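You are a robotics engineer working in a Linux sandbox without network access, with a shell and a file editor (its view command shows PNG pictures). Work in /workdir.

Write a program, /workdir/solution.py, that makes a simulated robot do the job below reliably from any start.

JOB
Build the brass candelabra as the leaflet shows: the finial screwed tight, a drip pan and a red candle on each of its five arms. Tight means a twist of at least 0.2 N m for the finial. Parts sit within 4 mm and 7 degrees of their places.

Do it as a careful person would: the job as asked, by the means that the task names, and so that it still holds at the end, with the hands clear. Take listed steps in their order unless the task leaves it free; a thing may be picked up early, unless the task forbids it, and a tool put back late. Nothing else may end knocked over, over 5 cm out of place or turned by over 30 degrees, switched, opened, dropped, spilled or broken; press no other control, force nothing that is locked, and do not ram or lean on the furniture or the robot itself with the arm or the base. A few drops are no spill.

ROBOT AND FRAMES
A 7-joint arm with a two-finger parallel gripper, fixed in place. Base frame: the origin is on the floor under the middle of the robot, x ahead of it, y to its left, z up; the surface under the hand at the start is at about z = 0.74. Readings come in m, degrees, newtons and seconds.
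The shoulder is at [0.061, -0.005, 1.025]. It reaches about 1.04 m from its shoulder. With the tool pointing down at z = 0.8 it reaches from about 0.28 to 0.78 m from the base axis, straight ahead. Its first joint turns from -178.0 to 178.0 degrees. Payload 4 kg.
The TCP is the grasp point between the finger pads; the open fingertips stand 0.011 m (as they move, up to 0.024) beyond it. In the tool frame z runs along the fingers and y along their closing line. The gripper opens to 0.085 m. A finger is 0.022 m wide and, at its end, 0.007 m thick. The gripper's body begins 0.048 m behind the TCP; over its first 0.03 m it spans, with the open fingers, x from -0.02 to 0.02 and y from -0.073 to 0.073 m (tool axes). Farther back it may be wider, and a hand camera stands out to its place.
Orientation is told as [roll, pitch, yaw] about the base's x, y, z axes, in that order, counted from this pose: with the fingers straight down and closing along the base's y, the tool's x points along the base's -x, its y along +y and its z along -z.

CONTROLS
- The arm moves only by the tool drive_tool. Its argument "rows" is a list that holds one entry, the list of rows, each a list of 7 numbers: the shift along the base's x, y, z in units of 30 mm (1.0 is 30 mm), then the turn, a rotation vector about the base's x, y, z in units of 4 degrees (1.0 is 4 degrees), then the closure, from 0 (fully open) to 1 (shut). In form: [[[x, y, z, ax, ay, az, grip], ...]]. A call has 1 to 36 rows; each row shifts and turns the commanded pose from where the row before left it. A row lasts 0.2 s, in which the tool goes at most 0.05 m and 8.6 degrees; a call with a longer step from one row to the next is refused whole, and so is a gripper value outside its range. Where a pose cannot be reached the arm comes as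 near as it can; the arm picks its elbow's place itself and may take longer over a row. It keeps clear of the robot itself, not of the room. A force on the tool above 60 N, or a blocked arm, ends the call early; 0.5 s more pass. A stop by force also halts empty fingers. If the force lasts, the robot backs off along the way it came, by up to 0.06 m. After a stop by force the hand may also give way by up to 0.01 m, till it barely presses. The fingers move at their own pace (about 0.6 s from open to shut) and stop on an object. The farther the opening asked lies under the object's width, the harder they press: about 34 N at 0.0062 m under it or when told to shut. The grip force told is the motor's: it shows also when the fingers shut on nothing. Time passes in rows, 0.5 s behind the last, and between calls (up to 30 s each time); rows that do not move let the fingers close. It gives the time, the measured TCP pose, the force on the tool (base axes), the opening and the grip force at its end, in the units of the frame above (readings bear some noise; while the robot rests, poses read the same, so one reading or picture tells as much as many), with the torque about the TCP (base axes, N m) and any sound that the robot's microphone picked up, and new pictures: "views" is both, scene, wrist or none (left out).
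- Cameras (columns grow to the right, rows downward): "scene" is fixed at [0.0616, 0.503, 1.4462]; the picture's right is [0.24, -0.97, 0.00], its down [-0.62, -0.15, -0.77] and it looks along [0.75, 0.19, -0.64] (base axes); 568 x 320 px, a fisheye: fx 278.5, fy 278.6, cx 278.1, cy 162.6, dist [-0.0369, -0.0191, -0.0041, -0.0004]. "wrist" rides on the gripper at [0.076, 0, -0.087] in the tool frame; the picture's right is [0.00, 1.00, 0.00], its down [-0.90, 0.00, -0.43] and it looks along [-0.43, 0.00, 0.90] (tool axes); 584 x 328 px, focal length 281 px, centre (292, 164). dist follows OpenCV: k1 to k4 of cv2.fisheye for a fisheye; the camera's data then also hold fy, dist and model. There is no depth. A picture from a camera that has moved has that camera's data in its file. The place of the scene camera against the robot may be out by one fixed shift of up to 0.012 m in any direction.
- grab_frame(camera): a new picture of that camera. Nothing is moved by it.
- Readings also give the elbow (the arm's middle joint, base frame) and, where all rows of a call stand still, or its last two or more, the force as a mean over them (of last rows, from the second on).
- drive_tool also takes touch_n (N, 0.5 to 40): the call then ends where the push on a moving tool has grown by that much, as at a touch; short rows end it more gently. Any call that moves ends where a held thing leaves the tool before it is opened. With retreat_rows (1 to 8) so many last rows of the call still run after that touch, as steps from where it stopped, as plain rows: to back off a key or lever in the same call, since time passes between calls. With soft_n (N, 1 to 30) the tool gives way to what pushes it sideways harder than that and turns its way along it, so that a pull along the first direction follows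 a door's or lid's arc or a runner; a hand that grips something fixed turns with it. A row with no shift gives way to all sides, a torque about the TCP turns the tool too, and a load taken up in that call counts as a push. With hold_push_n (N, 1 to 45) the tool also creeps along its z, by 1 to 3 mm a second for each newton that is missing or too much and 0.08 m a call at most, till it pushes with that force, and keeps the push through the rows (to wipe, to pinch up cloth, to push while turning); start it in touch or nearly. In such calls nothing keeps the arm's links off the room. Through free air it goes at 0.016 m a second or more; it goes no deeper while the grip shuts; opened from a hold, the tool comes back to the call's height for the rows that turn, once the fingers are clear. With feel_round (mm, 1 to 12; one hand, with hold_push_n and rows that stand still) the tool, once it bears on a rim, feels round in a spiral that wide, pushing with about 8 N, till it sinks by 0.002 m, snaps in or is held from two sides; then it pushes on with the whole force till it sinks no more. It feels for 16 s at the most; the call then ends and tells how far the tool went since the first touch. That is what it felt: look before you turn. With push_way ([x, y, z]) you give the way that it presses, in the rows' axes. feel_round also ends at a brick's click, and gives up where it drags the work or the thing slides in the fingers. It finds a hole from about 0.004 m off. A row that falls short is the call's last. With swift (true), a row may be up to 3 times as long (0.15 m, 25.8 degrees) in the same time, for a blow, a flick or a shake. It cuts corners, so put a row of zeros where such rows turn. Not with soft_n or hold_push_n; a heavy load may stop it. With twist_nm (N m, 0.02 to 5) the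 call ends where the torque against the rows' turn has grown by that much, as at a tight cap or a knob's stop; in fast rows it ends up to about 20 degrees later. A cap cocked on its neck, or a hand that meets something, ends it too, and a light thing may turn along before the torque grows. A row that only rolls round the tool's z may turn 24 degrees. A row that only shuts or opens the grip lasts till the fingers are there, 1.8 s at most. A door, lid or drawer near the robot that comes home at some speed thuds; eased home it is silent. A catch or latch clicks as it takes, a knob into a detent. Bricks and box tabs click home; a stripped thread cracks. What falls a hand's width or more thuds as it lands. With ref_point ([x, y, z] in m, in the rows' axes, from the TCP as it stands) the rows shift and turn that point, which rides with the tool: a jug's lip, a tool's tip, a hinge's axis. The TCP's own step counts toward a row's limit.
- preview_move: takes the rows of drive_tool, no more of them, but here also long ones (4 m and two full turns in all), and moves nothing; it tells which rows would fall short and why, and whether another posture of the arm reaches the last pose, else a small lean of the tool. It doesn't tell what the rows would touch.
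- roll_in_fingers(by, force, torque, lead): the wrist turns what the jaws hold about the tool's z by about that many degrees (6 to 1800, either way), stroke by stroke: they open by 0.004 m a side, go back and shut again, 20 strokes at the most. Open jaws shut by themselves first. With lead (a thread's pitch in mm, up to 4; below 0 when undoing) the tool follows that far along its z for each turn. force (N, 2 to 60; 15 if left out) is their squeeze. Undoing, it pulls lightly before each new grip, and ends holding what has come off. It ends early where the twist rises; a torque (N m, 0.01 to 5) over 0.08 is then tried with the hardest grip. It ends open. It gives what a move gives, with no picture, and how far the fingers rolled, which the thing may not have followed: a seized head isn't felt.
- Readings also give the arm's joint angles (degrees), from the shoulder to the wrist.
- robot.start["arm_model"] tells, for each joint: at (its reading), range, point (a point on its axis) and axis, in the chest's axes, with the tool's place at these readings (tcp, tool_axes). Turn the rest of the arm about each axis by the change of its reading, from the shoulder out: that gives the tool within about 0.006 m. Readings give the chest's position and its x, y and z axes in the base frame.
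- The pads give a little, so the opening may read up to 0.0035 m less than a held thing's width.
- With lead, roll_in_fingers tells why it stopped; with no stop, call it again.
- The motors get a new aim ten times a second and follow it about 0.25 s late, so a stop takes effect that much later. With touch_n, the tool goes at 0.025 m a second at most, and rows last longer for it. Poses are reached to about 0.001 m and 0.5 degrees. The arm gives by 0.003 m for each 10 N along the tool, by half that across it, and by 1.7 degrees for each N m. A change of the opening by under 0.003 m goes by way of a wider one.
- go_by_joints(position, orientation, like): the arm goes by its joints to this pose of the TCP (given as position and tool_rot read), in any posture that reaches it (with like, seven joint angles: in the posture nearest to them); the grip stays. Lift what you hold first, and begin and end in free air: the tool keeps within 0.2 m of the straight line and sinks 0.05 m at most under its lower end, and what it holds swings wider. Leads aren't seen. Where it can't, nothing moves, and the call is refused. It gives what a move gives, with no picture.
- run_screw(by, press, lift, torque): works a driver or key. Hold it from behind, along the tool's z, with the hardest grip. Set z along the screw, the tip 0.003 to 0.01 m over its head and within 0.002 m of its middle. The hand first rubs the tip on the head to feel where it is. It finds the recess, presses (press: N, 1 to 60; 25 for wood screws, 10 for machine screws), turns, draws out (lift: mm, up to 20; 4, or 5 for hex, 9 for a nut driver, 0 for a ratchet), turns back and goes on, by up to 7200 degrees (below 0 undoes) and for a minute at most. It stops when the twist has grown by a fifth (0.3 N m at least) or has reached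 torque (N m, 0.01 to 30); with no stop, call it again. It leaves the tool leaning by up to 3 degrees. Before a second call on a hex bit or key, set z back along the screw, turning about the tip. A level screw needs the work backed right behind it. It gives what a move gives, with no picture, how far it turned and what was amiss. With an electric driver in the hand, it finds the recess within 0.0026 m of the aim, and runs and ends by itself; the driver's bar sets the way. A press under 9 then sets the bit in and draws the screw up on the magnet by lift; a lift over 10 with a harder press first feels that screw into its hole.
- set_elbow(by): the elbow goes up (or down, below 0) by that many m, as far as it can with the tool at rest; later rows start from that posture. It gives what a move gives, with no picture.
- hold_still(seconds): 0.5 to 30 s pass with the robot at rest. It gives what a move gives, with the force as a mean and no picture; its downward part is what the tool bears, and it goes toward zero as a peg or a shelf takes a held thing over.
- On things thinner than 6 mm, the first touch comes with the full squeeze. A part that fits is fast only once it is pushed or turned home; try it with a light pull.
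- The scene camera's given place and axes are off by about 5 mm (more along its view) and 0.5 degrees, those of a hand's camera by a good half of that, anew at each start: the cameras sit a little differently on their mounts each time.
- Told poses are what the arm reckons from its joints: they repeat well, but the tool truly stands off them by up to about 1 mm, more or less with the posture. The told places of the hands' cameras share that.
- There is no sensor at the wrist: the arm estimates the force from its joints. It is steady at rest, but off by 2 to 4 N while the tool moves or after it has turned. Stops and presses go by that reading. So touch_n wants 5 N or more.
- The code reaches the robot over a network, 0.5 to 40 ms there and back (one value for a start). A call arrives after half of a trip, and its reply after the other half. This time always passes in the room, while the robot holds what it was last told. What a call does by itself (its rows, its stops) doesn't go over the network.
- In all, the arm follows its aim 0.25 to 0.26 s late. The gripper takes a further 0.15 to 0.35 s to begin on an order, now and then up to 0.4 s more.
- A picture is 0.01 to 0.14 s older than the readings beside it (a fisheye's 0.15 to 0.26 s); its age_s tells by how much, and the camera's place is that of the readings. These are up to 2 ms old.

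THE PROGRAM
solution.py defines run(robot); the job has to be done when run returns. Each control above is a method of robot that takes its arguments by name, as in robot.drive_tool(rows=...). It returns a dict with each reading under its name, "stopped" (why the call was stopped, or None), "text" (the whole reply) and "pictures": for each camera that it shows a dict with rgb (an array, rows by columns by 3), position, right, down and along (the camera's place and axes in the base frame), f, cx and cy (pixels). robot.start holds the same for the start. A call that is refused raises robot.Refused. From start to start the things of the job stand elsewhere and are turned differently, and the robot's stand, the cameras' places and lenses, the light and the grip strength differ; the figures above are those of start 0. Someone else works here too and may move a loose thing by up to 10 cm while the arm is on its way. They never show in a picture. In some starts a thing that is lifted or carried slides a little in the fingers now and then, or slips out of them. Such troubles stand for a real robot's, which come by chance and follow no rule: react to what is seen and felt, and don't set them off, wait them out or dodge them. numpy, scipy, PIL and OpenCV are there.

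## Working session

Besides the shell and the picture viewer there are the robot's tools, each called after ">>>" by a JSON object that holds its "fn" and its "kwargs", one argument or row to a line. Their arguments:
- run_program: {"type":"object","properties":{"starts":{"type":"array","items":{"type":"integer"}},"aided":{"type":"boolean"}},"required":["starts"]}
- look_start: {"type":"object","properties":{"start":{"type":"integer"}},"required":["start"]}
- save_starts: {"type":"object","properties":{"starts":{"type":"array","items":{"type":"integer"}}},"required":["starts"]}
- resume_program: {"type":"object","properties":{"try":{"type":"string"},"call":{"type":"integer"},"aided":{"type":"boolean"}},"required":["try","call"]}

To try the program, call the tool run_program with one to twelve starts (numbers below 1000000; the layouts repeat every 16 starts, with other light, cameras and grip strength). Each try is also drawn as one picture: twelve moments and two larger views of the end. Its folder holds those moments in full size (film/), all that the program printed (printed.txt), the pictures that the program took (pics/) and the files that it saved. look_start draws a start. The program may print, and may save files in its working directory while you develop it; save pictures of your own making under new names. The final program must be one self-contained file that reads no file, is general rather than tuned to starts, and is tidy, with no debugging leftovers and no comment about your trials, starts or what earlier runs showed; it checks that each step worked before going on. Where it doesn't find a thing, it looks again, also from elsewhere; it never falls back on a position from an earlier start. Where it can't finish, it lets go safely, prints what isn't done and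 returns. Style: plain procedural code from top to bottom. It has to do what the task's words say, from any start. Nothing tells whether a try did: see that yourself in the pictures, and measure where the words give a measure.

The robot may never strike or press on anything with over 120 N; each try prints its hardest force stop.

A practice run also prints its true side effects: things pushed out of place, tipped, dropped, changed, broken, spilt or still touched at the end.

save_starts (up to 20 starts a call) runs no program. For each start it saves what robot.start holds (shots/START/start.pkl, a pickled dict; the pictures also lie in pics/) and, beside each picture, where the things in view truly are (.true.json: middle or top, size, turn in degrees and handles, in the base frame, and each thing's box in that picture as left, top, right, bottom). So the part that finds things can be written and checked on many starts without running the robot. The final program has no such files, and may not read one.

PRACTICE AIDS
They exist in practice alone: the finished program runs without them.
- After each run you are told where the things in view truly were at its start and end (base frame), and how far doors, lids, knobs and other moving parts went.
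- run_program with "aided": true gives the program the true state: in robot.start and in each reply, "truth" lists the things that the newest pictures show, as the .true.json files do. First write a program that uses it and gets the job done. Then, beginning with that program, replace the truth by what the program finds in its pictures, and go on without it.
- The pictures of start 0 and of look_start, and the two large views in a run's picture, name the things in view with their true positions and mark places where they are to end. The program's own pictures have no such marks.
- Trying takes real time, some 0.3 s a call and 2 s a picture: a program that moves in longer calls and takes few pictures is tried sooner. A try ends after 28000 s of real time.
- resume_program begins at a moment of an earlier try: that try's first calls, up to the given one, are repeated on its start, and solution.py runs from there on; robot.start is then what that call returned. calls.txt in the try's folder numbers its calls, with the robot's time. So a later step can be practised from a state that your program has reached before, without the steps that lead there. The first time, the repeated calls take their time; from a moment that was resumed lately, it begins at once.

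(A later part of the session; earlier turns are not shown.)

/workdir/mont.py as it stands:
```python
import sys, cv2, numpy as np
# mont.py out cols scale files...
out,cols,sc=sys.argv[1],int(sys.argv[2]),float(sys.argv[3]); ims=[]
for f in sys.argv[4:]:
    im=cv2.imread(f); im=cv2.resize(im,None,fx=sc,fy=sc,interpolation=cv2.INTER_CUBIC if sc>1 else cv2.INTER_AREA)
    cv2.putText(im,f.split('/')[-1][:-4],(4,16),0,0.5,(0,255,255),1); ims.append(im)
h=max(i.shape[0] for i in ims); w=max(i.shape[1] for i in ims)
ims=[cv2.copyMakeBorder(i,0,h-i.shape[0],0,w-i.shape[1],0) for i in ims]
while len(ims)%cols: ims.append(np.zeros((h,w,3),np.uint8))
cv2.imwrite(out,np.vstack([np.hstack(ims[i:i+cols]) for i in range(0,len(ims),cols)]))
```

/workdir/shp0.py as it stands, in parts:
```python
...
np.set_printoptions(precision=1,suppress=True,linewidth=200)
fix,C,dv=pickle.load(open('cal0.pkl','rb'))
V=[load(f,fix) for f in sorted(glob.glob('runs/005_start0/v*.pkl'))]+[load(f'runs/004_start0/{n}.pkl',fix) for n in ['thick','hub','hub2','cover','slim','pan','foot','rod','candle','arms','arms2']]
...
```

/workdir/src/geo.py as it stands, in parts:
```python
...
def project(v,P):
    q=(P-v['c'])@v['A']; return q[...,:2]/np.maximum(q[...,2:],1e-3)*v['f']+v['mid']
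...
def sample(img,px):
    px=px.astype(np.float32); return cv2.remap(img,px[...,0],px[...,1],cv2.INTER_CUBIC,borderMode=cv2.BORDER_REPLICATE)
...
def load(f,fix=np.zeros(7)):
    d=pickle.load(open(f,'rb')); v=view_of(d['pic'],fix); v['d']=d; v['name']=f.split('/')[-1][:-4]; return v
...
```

View /workdir/v/t.png

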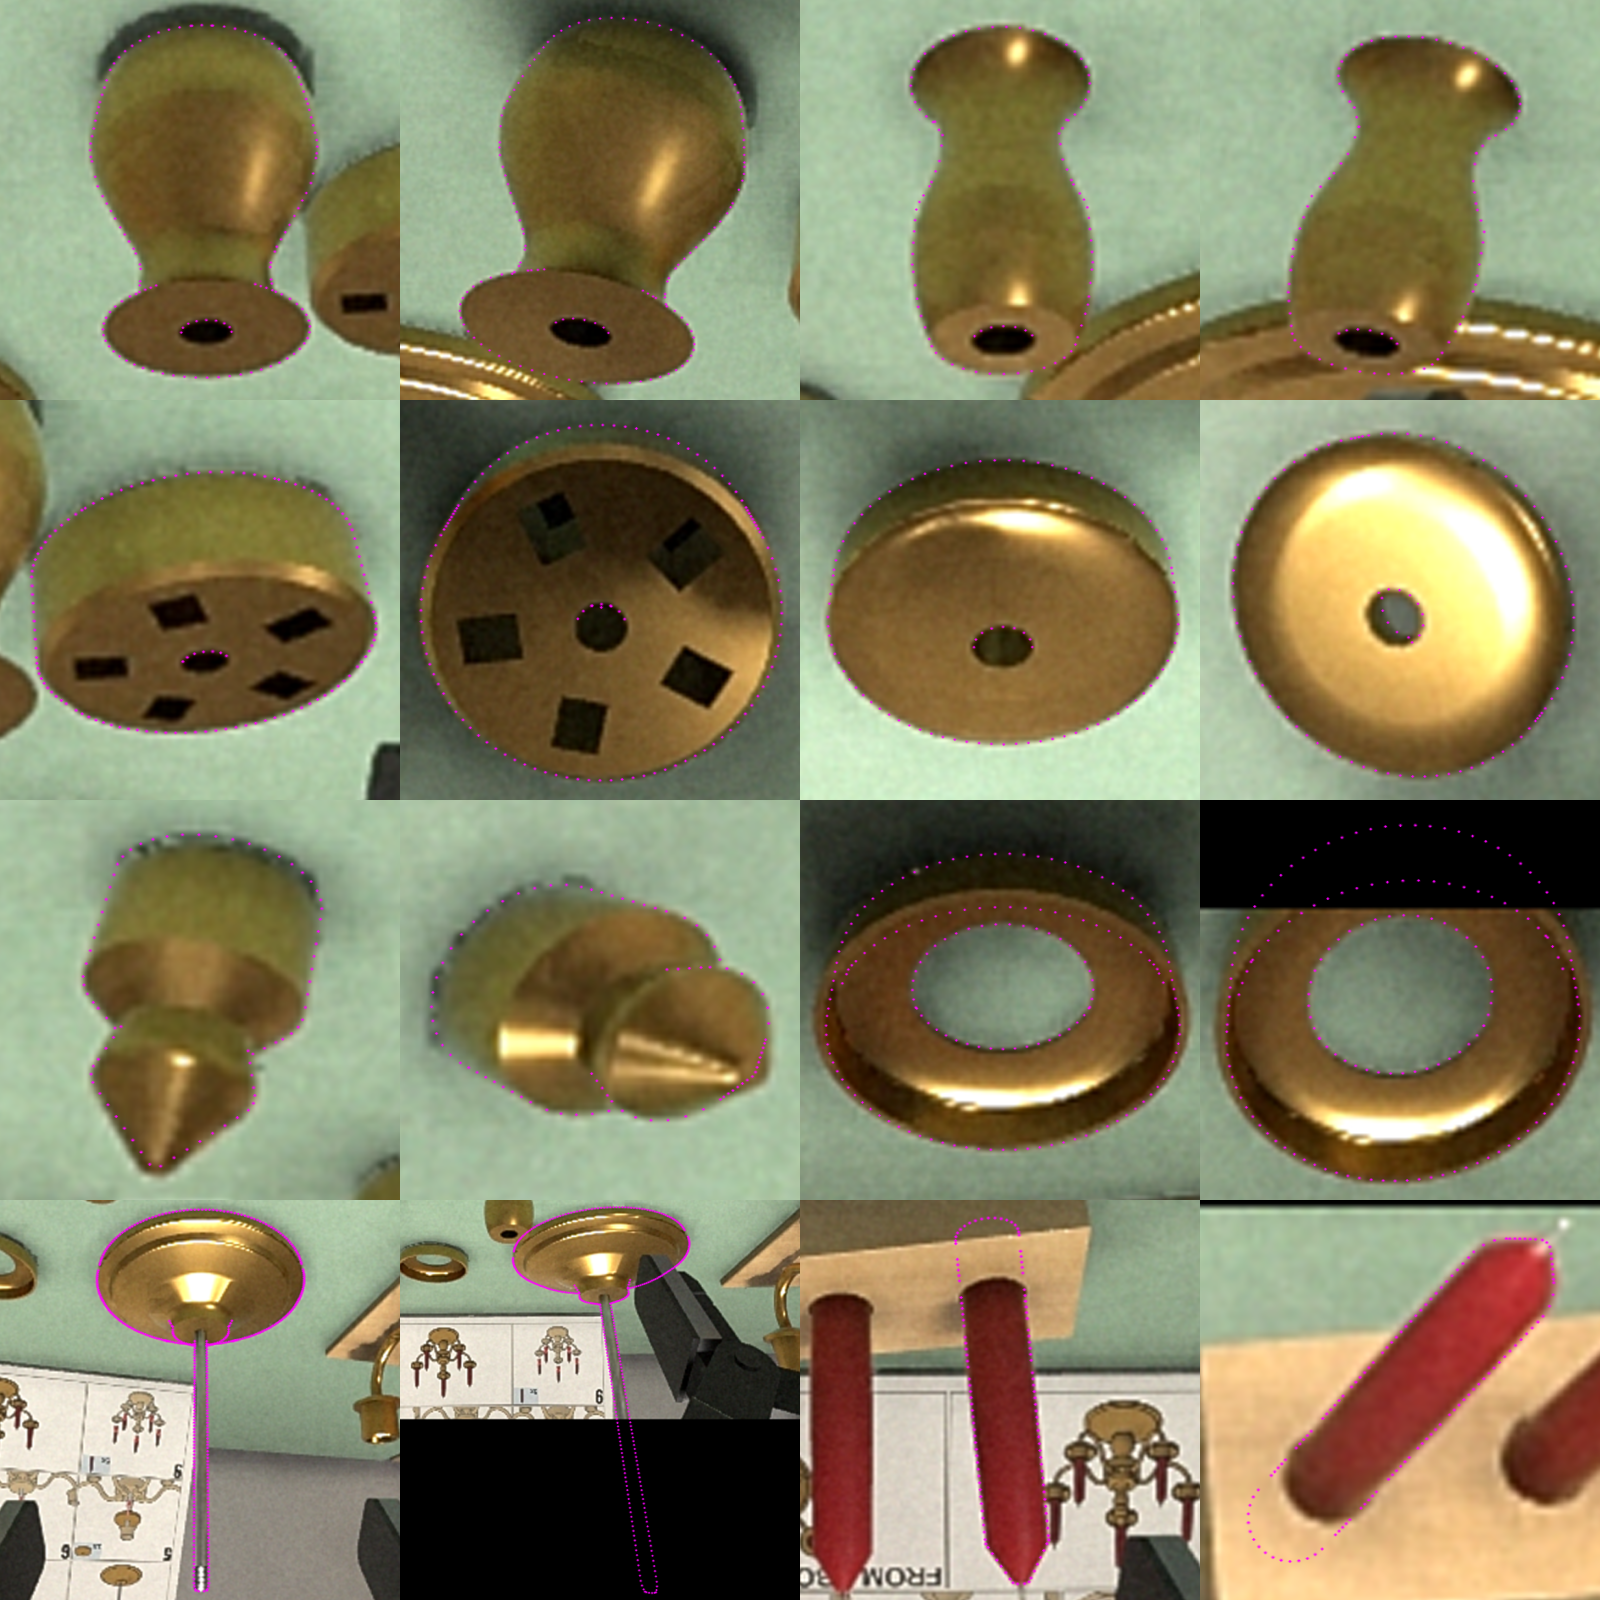

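```bash
cd /workdir; cat > src/xlib.py <<'E'
import math, json, pickle
import numpy as np, cv2
from scipy.spatial.transform import Rotation as Rot
R0=np.diag([-1.,1.,-1.]); Z=np.array([0,0,1.])
S={}
def rot_of(rpy): return Rot.from_euler('xyz',rpy,degrees=True).as_matrix()@R0
def hand(head,lean=0.,spin=0.): return rot_of([0,lean,head-180])@Rot.from_euler('z',spin,degrees=True).as_matrix()
def note(r):
    S['r']=r; S['p']=np.array(r['position']); S['R']=rot_of(r['tool_rot']); return r
def sync(): S['ap']=S['p'].copy(); S['aR']=S['R'].copy()
def init(robot,g=0.):
    S['robot']=robot; note(robot.start); S['g']=g; sync()
def go(p=None,R=None,w=None,step=0.045,turn=8.0,n=None,rest=0,**kw):
    if w is not None: S['g']=float(np.clip(1-w/0.085,0,1))
    p=S['ap'] if p is None else np.array(p,float); R=S['aR'] if R is None else R
    d=p-S['ap']; a=Rot.from_matrix(R@S['aR'].T).as_rotvec(degrees=True)
    n=n or max(1,int(math.ceil(max(np.linalg.norm(d)/step,np.linalg.norm(a)/turn))))
    rows=[[*(d/n/0.03),*(a/n/4),S['g']]]*n+[[0,0,0,0,0,0,S['g']]]*rest
    while rows:
        r=note(S['robot'].drive_tool(rows=[[[float(v) for v in x] for x in rows[:36]]],**kw)); rows=rows[36:]
        if r['stopped']: break
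    S['err']=S['p']-p
    if r['stopped'] or np.linalg.norm(S['err'])>0.002 or 'hold_push_n' in kw: sync()
    else: S['ap']=p+0.3*S['err']; S['aR']=R
    return r
def show(tag='',text=False):
    r=S['r']; print(tag,'t',r['time_s'],'p',r['position'],'err',np.round(S.get('err',0)*1000,1),'rot',r['tool_rot'],'F',r['force'],'w',r['grip_width'],'gf',r['grip_force'],'stop',r['stopped'])
    extra=[l for l in r['text'].split('\n') if l.split(':')[0] not in('time_s','position','tool_rot','force','ft_torque','grip_width','grip_force','joint angles','elbow','chest position','chest axes')]
    if extra: print('      >>',' | '.join(extra)[:400])
def joints(): print('      q',S['r']['joint angles'])
def truth(r,*names):
    for t in r.get('truth') or []:
        if any(n in t['name'] for n in names): print('      T',t['name'],t['centre'],'yaw',t['yaw'],'tilt',t['tilt'],t['foot_top_z'])
def pic(name,*names,cam='wrist'):
    r=S['robot'].grab_frame(camera=cam); p=r['pictures'][cam]
    pickle.dump(dict(pic=p,p=S['p'],R=S['R'],truth=r.get('truth'),w=S['r']['grip_width']),open(name+'.pkl','wb'))
    cv2.imwrite(name+'.png',p['rgb'][:,:,::-1]); truth(r,*names); return r
CAM=np.array([0.076,0,-0.087]); ALONG=np.array([-0.43,0,0.903])
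def over(t,head,lean,dist,spin=0):
    R=hand(head,lean,spin); return np.array(t)-dist*(R@ALONG)-R@CAM,R
def tip(w): return 0.011+math.sqrt(0.05715**2-(w/2-0.00543)**2)-0.0435
def travel(p,R,hi=1.03):
    hi=max(hi,p[2]); go([*S['ap'][:2],max(hi,S['ap'][2])]); go([p[0],p[1],hi],R)
    if p[2]<hi: go(p,R)
def settle(p,R,tol=0.0003):
    for i in range(6):
        go(np.array(p)+[0,0,0.003],R); go(p,R)
        if np.linalg.norm(S['err'][:2])<tol: break
E
cat > src/x5.py <<'E'
ROD=np.array([0.3021,0.5763,0.934])
def run(robot):
    init(robot)
    go([0.3,0.35,1.05],hand(120)); go([0.3,0.35,1.05],hand(60))
    # thick
    for name,base,gz,w,head,lean,seat in [('thick',[0.1863,0.4278,0.74],0.020,0.042,62,25,0.778),('hub',[0.1325,0.4751,0.74],0.016,0.062,20,25,0.833)]:
        base=np.array(base); R=hand(head,lean)
        g=base+[0,0,gz]-R[:,2]*(tip(w)-0.009)
        travel(g+[0,0,0.08],R); go(w=w+0.018); pic(name+'0')
        go(g+[0,0,0.03]); go(g,touch_n=8); show('down'); joints()
        go(w=0,rest=2); show('shut'); pic(name+'1',name)
        off=S['R'].T@(base-S['p'])
        go(g+[0,0,0.1]); show('lift'); pic(name+'2',name)
        R=hand(62,lean); p=ROD+[0,0,0.006]-R@off
        travel(p,R,1.02); settle(p,R); show('hover'); joints(); pic(name+'3',name)
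        r=go(p-[0,0,0.025],touch_n=6); show('thread'); pic(name+'4',name,'foot')
        if r['stopped']:
            r=go(n=2,hold_push_n=8,feel_round=4,push_way=[0,0,-1]); show('feel'); pic(name+'5',name,'foot')
        q=S['p'].copy(); q[2]=p[2]-0.940+seat-0.003
        r=go(q,touch_n=8); show('lower'); pic(name+'6',name,'foot')
        go(S['p']+[0,0,0.002]); go(w=w+0.015,rest=3); show('open'); pic(name+'7',name,'foot')
        go(S['p']+[0,0,0.15]); show('away')
    for i,(t,h,l,d) in enumerate([([0.30,0.576,0.85],62,25,0.22),([0.12,0.73,0.79],80,45,0.33),([0.155,0.70,0.79],80,50,0.22),([0.155,0.70,0.79],120,55,0.24),([0.155,0.70,0.79],135,45,0.24),([0.12,0.72,0.79],45,50,0.24),([0.09,0.76,0.79],80,55,0.22)]):
        travel(*over(t,h,l,d),1.05); show(f'r{i}'); joints(); pic(f'r{i}')
E
cat src/xlib.py src/x5.py > solution.py
```

```text
(no output)
```

>>> {"fn": "run_program", "kwargs": {
  "starts": [0],
  "aided": true
}}

```text
start 0: the program ran to its end; ended at 106 s after 86 calls; force stops 0; side effects: none; picture: runs/007_start0/film.png
truly, at the start (base frame, m): candelabra foot middle [0.303, 0.576, 0.837], turned -55.0 degrees; thick baluster middle [0.188, 0.428, 0.767], turned -45.0 degrees; five socket hub middle [0.134, 0.475, 0.751], turned -66.0 degrees; hub cover middle [0.232, 0.335, 0.745], turned -24.0 degrees; slim baluster middle [0.275, 0.446, 0.762], turned -39.0 degrees; candelabra arm middle [0.054, 0.802, 0.791], turned 46.0 degrees; drip pan middle [0.401, 0.487, 0.745], turned -68.0 degrees; dinner candle middle [0.489, 0.453, 0.803], turned -36.0 degrees; candelabra arm middle [0.088, 0.769, 0.791], turned 46.0 degrees; drip pan middle [0.455, 0.367, 0.745], turned -60.0 degrees; dinner candle middle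 [0.528, 0.426, 0.803], turned -36.0 degrees; candelabra arm middle [0.122, 0.737, 0.791], turned 46.0 degrees; drip pan middle [0.539, 0.275, 0.745], turned -63.0 degrees; dinner candle middle [0.566, 0.398, 0.803], turned -36.0 degrees; candelabra arm middle [0.155, 0.704, 0.791], turned 46.0 degrees; drip pan middle [0.31, 0.288, 0.745], turned -46.0 degrees
truly, at the end (base frame, m): candelabra foot middle [0.303, 0.576, 0.837], turned -55.0 degrees; five socket hub middle [0.303, 0.576, 0.842], turned -23.0 degrees; hub cover middle [0.232, 0.335, 0.745], turned -24.0 degrees; slim baluster middle [0.275, 0.446, 0.762], turned -39.0 degrees; candelabra arm middle [0.054, 0.802, 0.791], turned 46.0 degrees; drip pan middle [0.401, 0.487, 0.745], turned -68.0 degrees; dinner candle middle [0.489, 0.453, 0.803], turned -36.0 degrees; candelabra arm middle [0.088, 0.769, 0.791], turned 46.0 degrees; drip pan middle [0.455, 0.367, 0.745], turned -60.0 degrees; dinner candle middle [0.528, 0.426, 0.803], turned -36.0 degrees; candelabra arm middle [0.122, 0.737, 0.791], turned 46.0 degrees; drip pan middle [0.539, 0.275, 0.745], turned -63.0 degrees; dinner candle middle [0.566, 0.398, 0.803], turned -36.0 degrees; candelabra arm middle [0.155, 0.704, 0.791], turned 46.0 degrees; drip pan middle [0.31, 0.288, 0.745], turned -46.0 degrees; dinner candle middle [0.604, 0.371, 0.803], turned -36.0 degrees
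aw -23.0 tilt 1 [0.831, 0.854]
      T hub cover [0.232, 0.335, 0.745] yaw -24.0 tilt 0 [0.74, 0.751]
open t 69.3 p [0.3007, 0.5709, 0.8573] err [ 0.  -0.1 -0.1] rot [-0.5, 25.1, -118.1] F [0.2, -0.4, 0.2] w 0.0773 gf 0.2 stop None
      >> mean force: [0.57, -0.06, -0.6] | joints allow a turn about the tool's z of: [220.0, -240.0]
      T candelabra foot [0.303, 0.576, 0.837] yaw -55.0 tilt 0 [0.74, 0.934]
      T five socket hub [0.303, 0.576, 0.842] yaw -23.0 tilt 0 [0.831, 0.853]
      T hub cover [0.232, 0.335, 0.745] yaw -24.0 tilt 0 [0.74, 0.751]
away t 70.6 p [0.3004, 0.5703, 1.0079] err [-0.3 -0.6  0.6] rot [-0.5, 25.1, -118.1] F [1.6, -1.6, -1.8] w 0.0773 gf 0.0 stop None
      >> joints allow a turn about the tool's z of: [210.0, -220.0]
r0 t 73.2 p [0.2852, 0.549, 0.9592] err [-0.6 -0.2  0.1] rot [-0.1, 25.3, -118.0] F [-0.7, 0.7, -1.3] w 0.0773 gf 0.0 stop None
      >> joints allow a turn about the tool's z of: [220.0, -230.0]
      q [48.8, 30.8, -31.1, 92.8, 32.7, 38.7, -32.7]
r1 t 76.8 p [0.1021, 0.629, 0.9865] err [-0.1  0.   0.7] rot [-0.4, 45.1, -100.1] F [0.5, -1.6, 0.3] w 0.0773 gf 0.2 stop None
      >> joints allow a turn about the tool's z of: [100.0, -250.0]
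      q [82.7, 24.8, -8.6, 105.8, 64.5, 10.7, -69.1]
r2 t 81.2 p [0.1431, 0.6276, 0.8759] err [ 0.9  0.1 -0.1] rot [-0.1, 50.2, -99.9] F [1.2, -0.4, -1.6] w 0.0773 gf 0.1 stop None
      >> joints allow a turn about the tool's z of: [330.0, -340.0]
      q [99.1, 39.1, 22.0, 116.8, 17.5, -25.6, -27.5]
r3 t 87.4 p [0.2007, 0.6218, 0.8876] err [0.4 0.3 0.9] rot [-0.2, 55.2, -59.8] F [1.4, 0.8, -2.2] w 0.0773 gf 0.1 stop None
      >> joints allow a turn about the tool's z of: [310.0, -160.0]
      q [20.6, 68.9, -67.9, 97.1, 33.2, 15.1, 42.0]
r4 t 92.7 p [0.2061, 0.6486, 0.901] err [-0.2 -0.1  0. ] rot [0.0, 45.2, -44.9] F [1.5, -1.3, 0.0] w 0.0773 gf 0.0 stop None
      >> joints allow a turn about the tool's z of: [280.0, -140.0]
      q [29.4, 71.9, -74.6, 73.6, 33.2, 47.7, 52.5]
r5 t 101.3 p [0.0622, 0.662, 0.8953] err [ 0.1 -0.1  1.1] rot [-0.2, 50.1, -134.8] F [1.4, -2.1, -2.9] w 0.0773 gf 0.1 stop None
      >> joints allow a turn about the tool's z of: [160.0, -290.0]
      q [103.0, 46.1, -8.9, 90.0, 78.9, 50.4, -120.9]
r6 t 106.0 p [0.0757, 0.6808, 0.8699] err [-0.3  0.4  0.6] rot [-0.2, 55.2, -100.0] F [2.1, -1.3, -1.5] w 0.0773 gf 0.0 stop None
      >> joints allow a turn about the tool's z of: [140.0, -360.0]
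      q [71.0, 50.1, -34.3, 108.8, 140.3, 42.6, -134.2]
```

```bash
cd /workdir; cut -c1-420 runs/007_start0/printed.txt | head -70;  python3 mont.py v/t.png 3 1 runs/007_start0/{thick[0-7],hub[0-7]}.png; python3 mont.py v/t2.png 3 1 runs/007_start0/r?.png
```

```text
down t 11.4 p [0.1844, 0.4223, 0.7724] err [ 0.8 -0.5  0.2] rot [-0.1, 24.9, -118.0] F [0.3, 0.2, -0.1] w 0.0598 gf 0.0 stop None
      >> joints allow a turn about the tool's z of: [240.0, -280.0]
      q [97.0, 38.7, 25.8, 132.6, 33.9, -15.3, -52.5]
shut t 12.9 p [0.1845, 0.4224, 0.7725] err [ 0.6 -0.2  0.2] rot [-0.1, 24.9, -118.0] F [1.4, 0.2, -0.5] w 0.0388 gf 33.2 stop None
      >> mean force: [1.44, -0.16, 0.1] | joints allow a turn about the tool's z of: [240.0, -280.0]
      T thick baluster [0.187, 0.428, 0.767] yaw -51.0 tilt 0 [0.74, 0.795]
lift t 14.0 p [0.183, 0.4222, 0.8725] err [-0.6 -0.6  0.3] rot [-0.1, 24.8, -117.9] F [1.4, 0.1, -3.3] w 0.0388 gf 34.1 stop None
      >> joints allow a turn about the tool's z of: [120.0, -260.0]
      T thick baluster [0.186, 0.427, 0.867] yaw -51.0 tilt 0 [0.84, 0.895]
hover t 20.9 p [0.3004, 0.5707, 0.9715] err [ 0.2 -0.2 -1. ] rot [0.0, 25.0, -118.0] F [2.5, 0.3, -3.6] w 0.0388 gf 33.8 stop None
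      >> joints allow a turn about the tool's z of: [210.0, -230.0]
      q [59.7, 30.4, -13.7, 86.3, 16.1, 40.1, -18.2]
      T thick baluster [0.303, 0.576, 0.966] yaw -51.0 tilt 0 [0.939, 0.994]
thread t 22.5 p [0.3001, 0.5708, 0.9473] err [-0.1 -0.1 -0.2] rot [0.0, 25.0, -118.0] F [-0.2, -1.2, -2.6] w 0.0388 gf 33.8 stop None
      >> joints allow a turn about the tool's z of: [210.0, -230.0]
      T candelabra foot [0.303, 0.576, 0.837] yaw -55.0 tilt 0 [0.74, 0.934]
      T thick baluster [0.303, 0.576, 0.942] yaw -51.0 tilt 0 [0.915, 0.97]
lower t 28.6 p [0.3007, 0.5714, 0.8123] err [0.6 0.6 4.8] rot [-0.1, 25.4, -118.0] F [-2.9, 0.7, 3.0] w 0.0388 gf 33.9 stop None
      >> joints allow a turn about the tool's z of: [230.0, -240.0]
      T candelabra foot [0.303, 0.576, 0.837] yaw -55.0 tilt 0 [0.74, 0.934]
      T thick baluster [0.303, 0.577, 0.807] yaw -51.0 tilt 0 [0.78, 0.835]
open t 32.3 p [0.3002, 0.5711, 0.8124] err [-0.2 -0.3  0.1] rot [-0.2, 25.1, -118.2] F [-1.6, 1.7, 0.1] w 0.057 gf 0.0 stop None
      >> mean force: [-1.45, 1.35, -0.59] | joints allow a turn about the tool's z of: [220.0, -240.0]
      T candelabra foot [0.303, 0.576, 0.837] yaw -55.0 tilt 0 [0.74, 0.934]
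      T thick baluster [0.303, 0.576, 0.803] yaw -50.0 tilt 0 [0.776, 0.831]
away t 33.7 p [0.2998, 0.5703, 0.9599] err [-0.4 -0.8 -2.5] rot [-0.3, 25.0, -118.2] F [-0.7, 1.0, -2.8] w 0.057 gf 0.3 stop None
      >> joints allow a turn about the tool's z of: [210.0, -230.0]
down t 41.9 p [0.1289, 0.4741, 0.765] err [0.2 0.4 0.3] rot [0.5, 24.9, -159.5] F [-0.9, 0.5, -0.1] w 0.0805 gf 0.0 stop None
      >> joints allow a turn about the tool's z of: [160.0, -310.0]
      q [101.7, 44.2, 6.9, 109.3, 44.6, 28.4, -116.6]
shut t 43.9 p [0.1288, 0.4737, 0.7651] err [ 0.1 -0.1  0.3] rot [0.5, 24.9, -159.5] F [-0.4, 1.8, 0.1] w 0.0616 gf 33.7 stop None
      >> mean force: [-0.51, 0.84, 0.19] | joints allow a turn about the tool's z of: [160.0, -310.0]
      T five socket hub [0.134, 0.475, 0.751] yaw -65.0 tilt 0 [0.74, 0.762]
      T hub cover [0.232, 0.335, 0.745] yaw -24.0 tilt 0 [0.74, 0.751]
lift t 45.0 p [0.1287, 0.4732, 0.8645] err [ 0.  -0.5 -0.2] rot [0.6, 24.8, -159.5] F [-0.1, 0.6, -5.9] w 0.0616 gf 33.7 stop None
      >> joints allow a turn about the tool's z of: [10.0, -310.0]
      T five socket hub [0.133, 0.475, 0.851] yaw -65.0 tilt 0 [0.84, 0.862]
      T hub cover [0.232, 0.335, 0.745] yaw -24.0 tilt 0 [0.74, 0.751]
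hover t 53.4 p [0.3004, 0.5728, 0.9646] err [-0.   0.1 -0.5] rot [0.4, 24.8, -117.7] F [-1.6, 1.2, -3.8] w 0.0616 gf 33.9 stop None
      >> joints allow a turn about the tool's z of: [210.0, -230.0]
      q [49.5, 34.1, -31.4, 85.9, 32.6, 43.1, -30.5]
      T five socket hub [0.303, 0.577, 0.951] yaw -24.0 tilt 0 [0.94, 0.962]
      T hub cover [0.232, 0.335, 0.745] yaw -24.0 tilt 0 [0.74, 0.751]
thread t 55.1 p [0.3006, 0.5726, 0.9462] err [ 0.2 -0.1  6.1] rot [0.4, 24.8, -117.7] F [1.5, -2.4, -3.3] w 0.0616 gf 33.6 stop stopped in row 1: the force on the tool changed by as much as was asked; the commanded pose now lies on the row's line, as far along as the tool got
      >> joints allow a turn about the tool's z of: [210.0, -230.0] | stopped in row 1: the force on the tool changed by as much as was asked; the commanded pose now lies on the row's line, as far along as the tool got
      T candelabra foot [0.303, 0.576, 0.837] yaw -55.0 tilt 0 [0.74, 0.934]
      T five socket hub [0.303, 0.577, 0.933] yaw -24.0 tilt 0 [0.921, 0.944]
      T hub cover [0.232, 0.335, 0.745] yaw -24.0 tilt 0 [0.74, 0.751]
feel t 65.8 p [0.3006, 0.5718, 0.8666] err [  0.   -0.8 -79.6] rot [-0.5, 25.0, -118.1] F [0.8, -0.6, -5.0] w 0.0616 gf 33.5 stop None
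      >> mean force: [1.47, -1.42, -2.5] | joints allow a turn about the tool's z of: [220.0, -230.0] | the tool went since the first touch: [0.0003, -0.0011, -0.0799]
      T candelabra foot [0.303, 0.576, 0.837] yaw -55.0 tilt 0 [0.74, 0.934]
      T five socket hub [0.303, 0.576, 0.853] yaw -23.0 tilt 1 [0.841, 0.864]
      T hub cover [0.232, 0.335, 0.745] yaw -24.0 tilt 0 [0.74, 0.751]
lower t 66.8 p [0.3006, 0.5711, 0.8559] err [ 0.  -0.7  0.8] rot [-0.3, 25.1, -118.0] F [1.6, -1.3, -1.6] w 0.0616 gf 33.5 stop None
      >> joints allow a turn about the tool's z of: [220.0, -240.0]
      T candelabra foot [0.303, 0.576, 0.837] yaw -55.0 tilt 0 [0.74, 0.934]
      T five socket hub [0.303, 0.576, 0.842] yaw -23.0 tilt 1 [0.831, 0.854]
      T hub cover [0.232, 0.335, 0.745] yaw -24.0 tilt 0 [0.74, 0.751]
open t 69.3 p [0.3007, 0.5709, 0.8573] err [ 0.  -0.1 -0.1] rot [-0.5, 25.1, -118.1] F [0.2, -0.4, 0.2] w 0.0773 gf 0.2 stop None
      >> mean force: [0.57, -0.06, -0.6] | joints allow a turn about the tool's z of: [220.0, -240.0]
      T candelabra foot [0.303, 0.576, 0.837] yaw -55.0 tilt 0 [0.74, 0.934]
      T five socket hub [0.303, 0.576, 0.842] yaw -23.0 tilt 0 [0.831, 0.853]
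      T hub cover [0.232, 0.335, 0.745] yaw -24.0 tilt 0 [0.74, 0.751]
away t 70.6 p [0.3004, 0.5703, 1.0079] err [-0.3 -0.6  0.6] rot [-0.5, 25.1, -118.1] F [1.6, -1.6, -1.8] w 0.0773 gf 0.0 stop None
      >> joints allow a turn about the tool's z of: [210.0, -220.0]
r0 t 73.2 p [0.2852, 0.549, 0.9592] err [-0.6 -0.2  0.1] rot [-0.1, 25.3, -118.0] F [-0.7, 0.7, -1.3] w 0.0773 gf 0.0 stop None
      >> joints allow a turn about the tool's z of: [220.0, -230.0]
      q [48.8, 30.8, -31.1, 92.8, 32.7, 38.7, -32.7]
r1 t 76.8 p [0.1021, 0.629, 0.9865] err [-0.1  0.   0.7] rot [-0.4, 45.1, -100.1] F [0.5, -1.6, 0.3] w 0.0773 gf 0.2 stop None
      >> joints allow a turn about the tool's z of: [100.0, -250.0]
```

View /workdir/v/t.png

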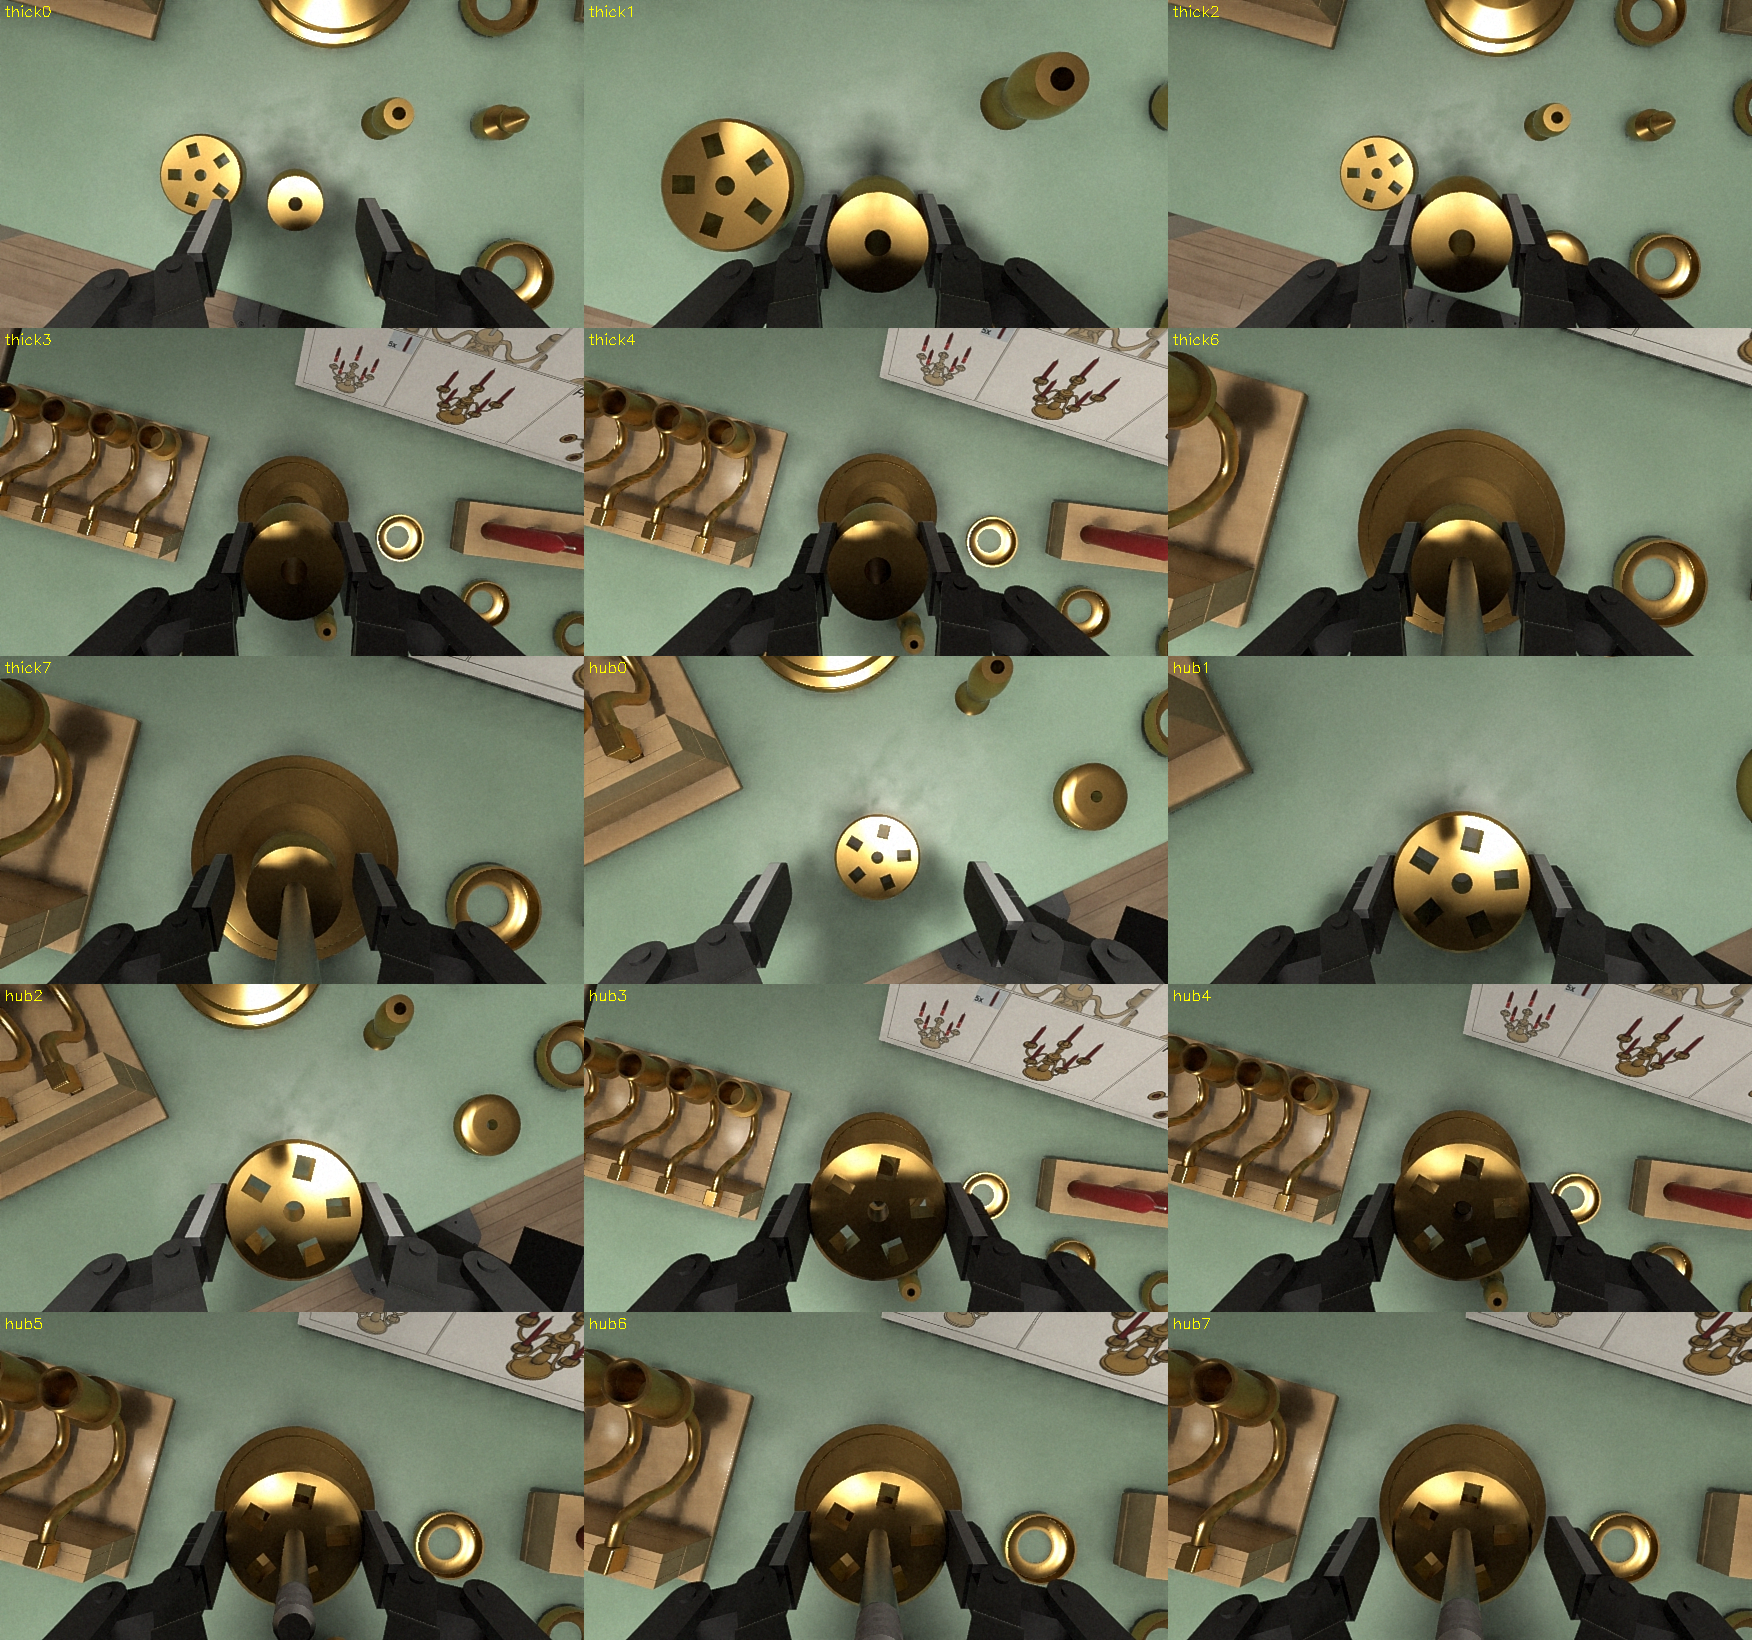

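View /workdir/v/t2.png

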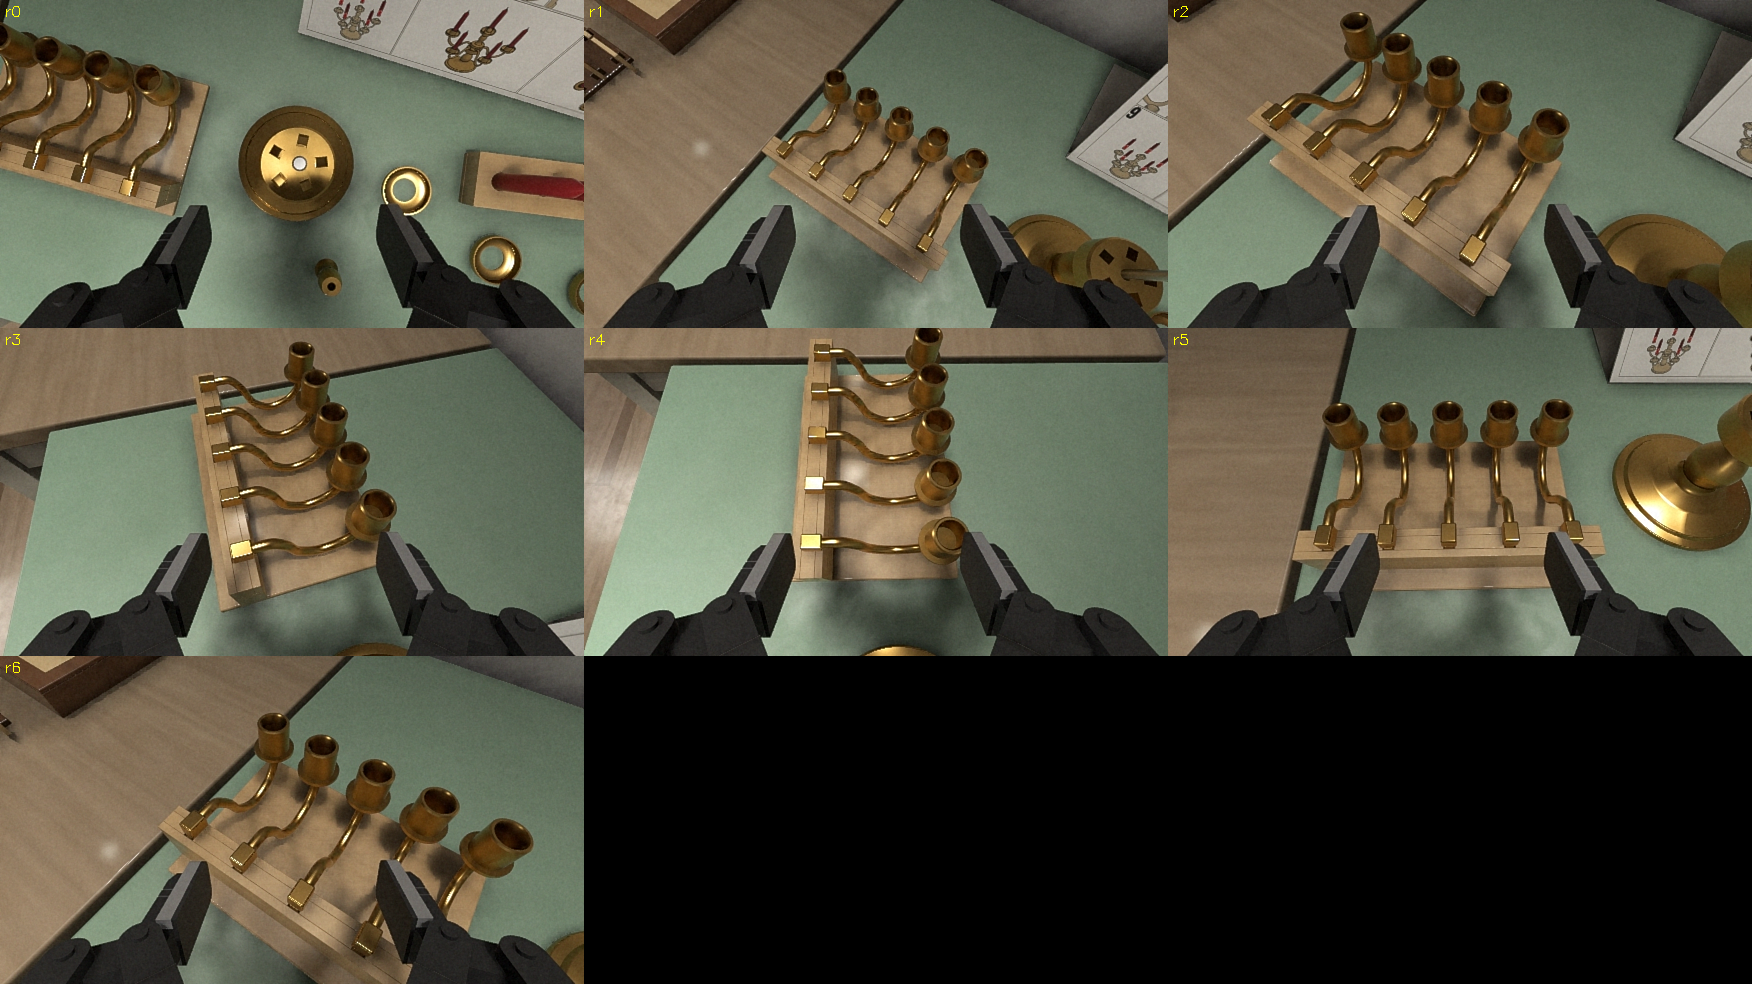

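```bash
cd /workdir; cat > rect.py <<'E'
import sys; sys.path.insert(0,'src')
from geo import *
fix,C,dv=pickle.load(open('cal0.pkl','rb'))
ims=[]
for f,c in [('runs/004_start0/arms2.pkl',(0.188,0.6725)),('runs/007_start0/r3.pkl',(0.188,0.6725)),('runs/004_start0/arms3.pkl',(0.188,0.6725))][:2]:
    v=load(f,fix); a=math.radians(46); u=np.array([math.cos(a),math.sin(a),0])
    xs=np.arange(-80,80,0.125)/1000; zs=np.arange(845,735,-0.125)/1000
    P=np.array([*c,0])+xs[None,:,None]*u+zs[:,None,None]*np.array([0,0,1.])
    im=np.clip(sample(v['img'],project(v,P))[:,:,::-1]*1.3,0,255).astype(np.uint8).copy()
    for x in range(-80,80,10): cv2.line(im,((x+80)*8,0),((x+80)*8,880),(255,255,255),1); cv2.putText(im,str(x),((x+80)*8+2,12),0,0.45,(0,255,255))
    for z in range(740,845,10): cv2.line(im,(0,(845-z)*8),(1280,(845-z)*8),(255,255,255),1); cv2.putText(im,str(z),(2,(845-z)*8-2),0,0.45,(0,255,255))
    ims.append(im)
cv2.imwrite('v/t.png',np.vstack(ims))
E
python3 rect.py
```

```text
(no output)
```

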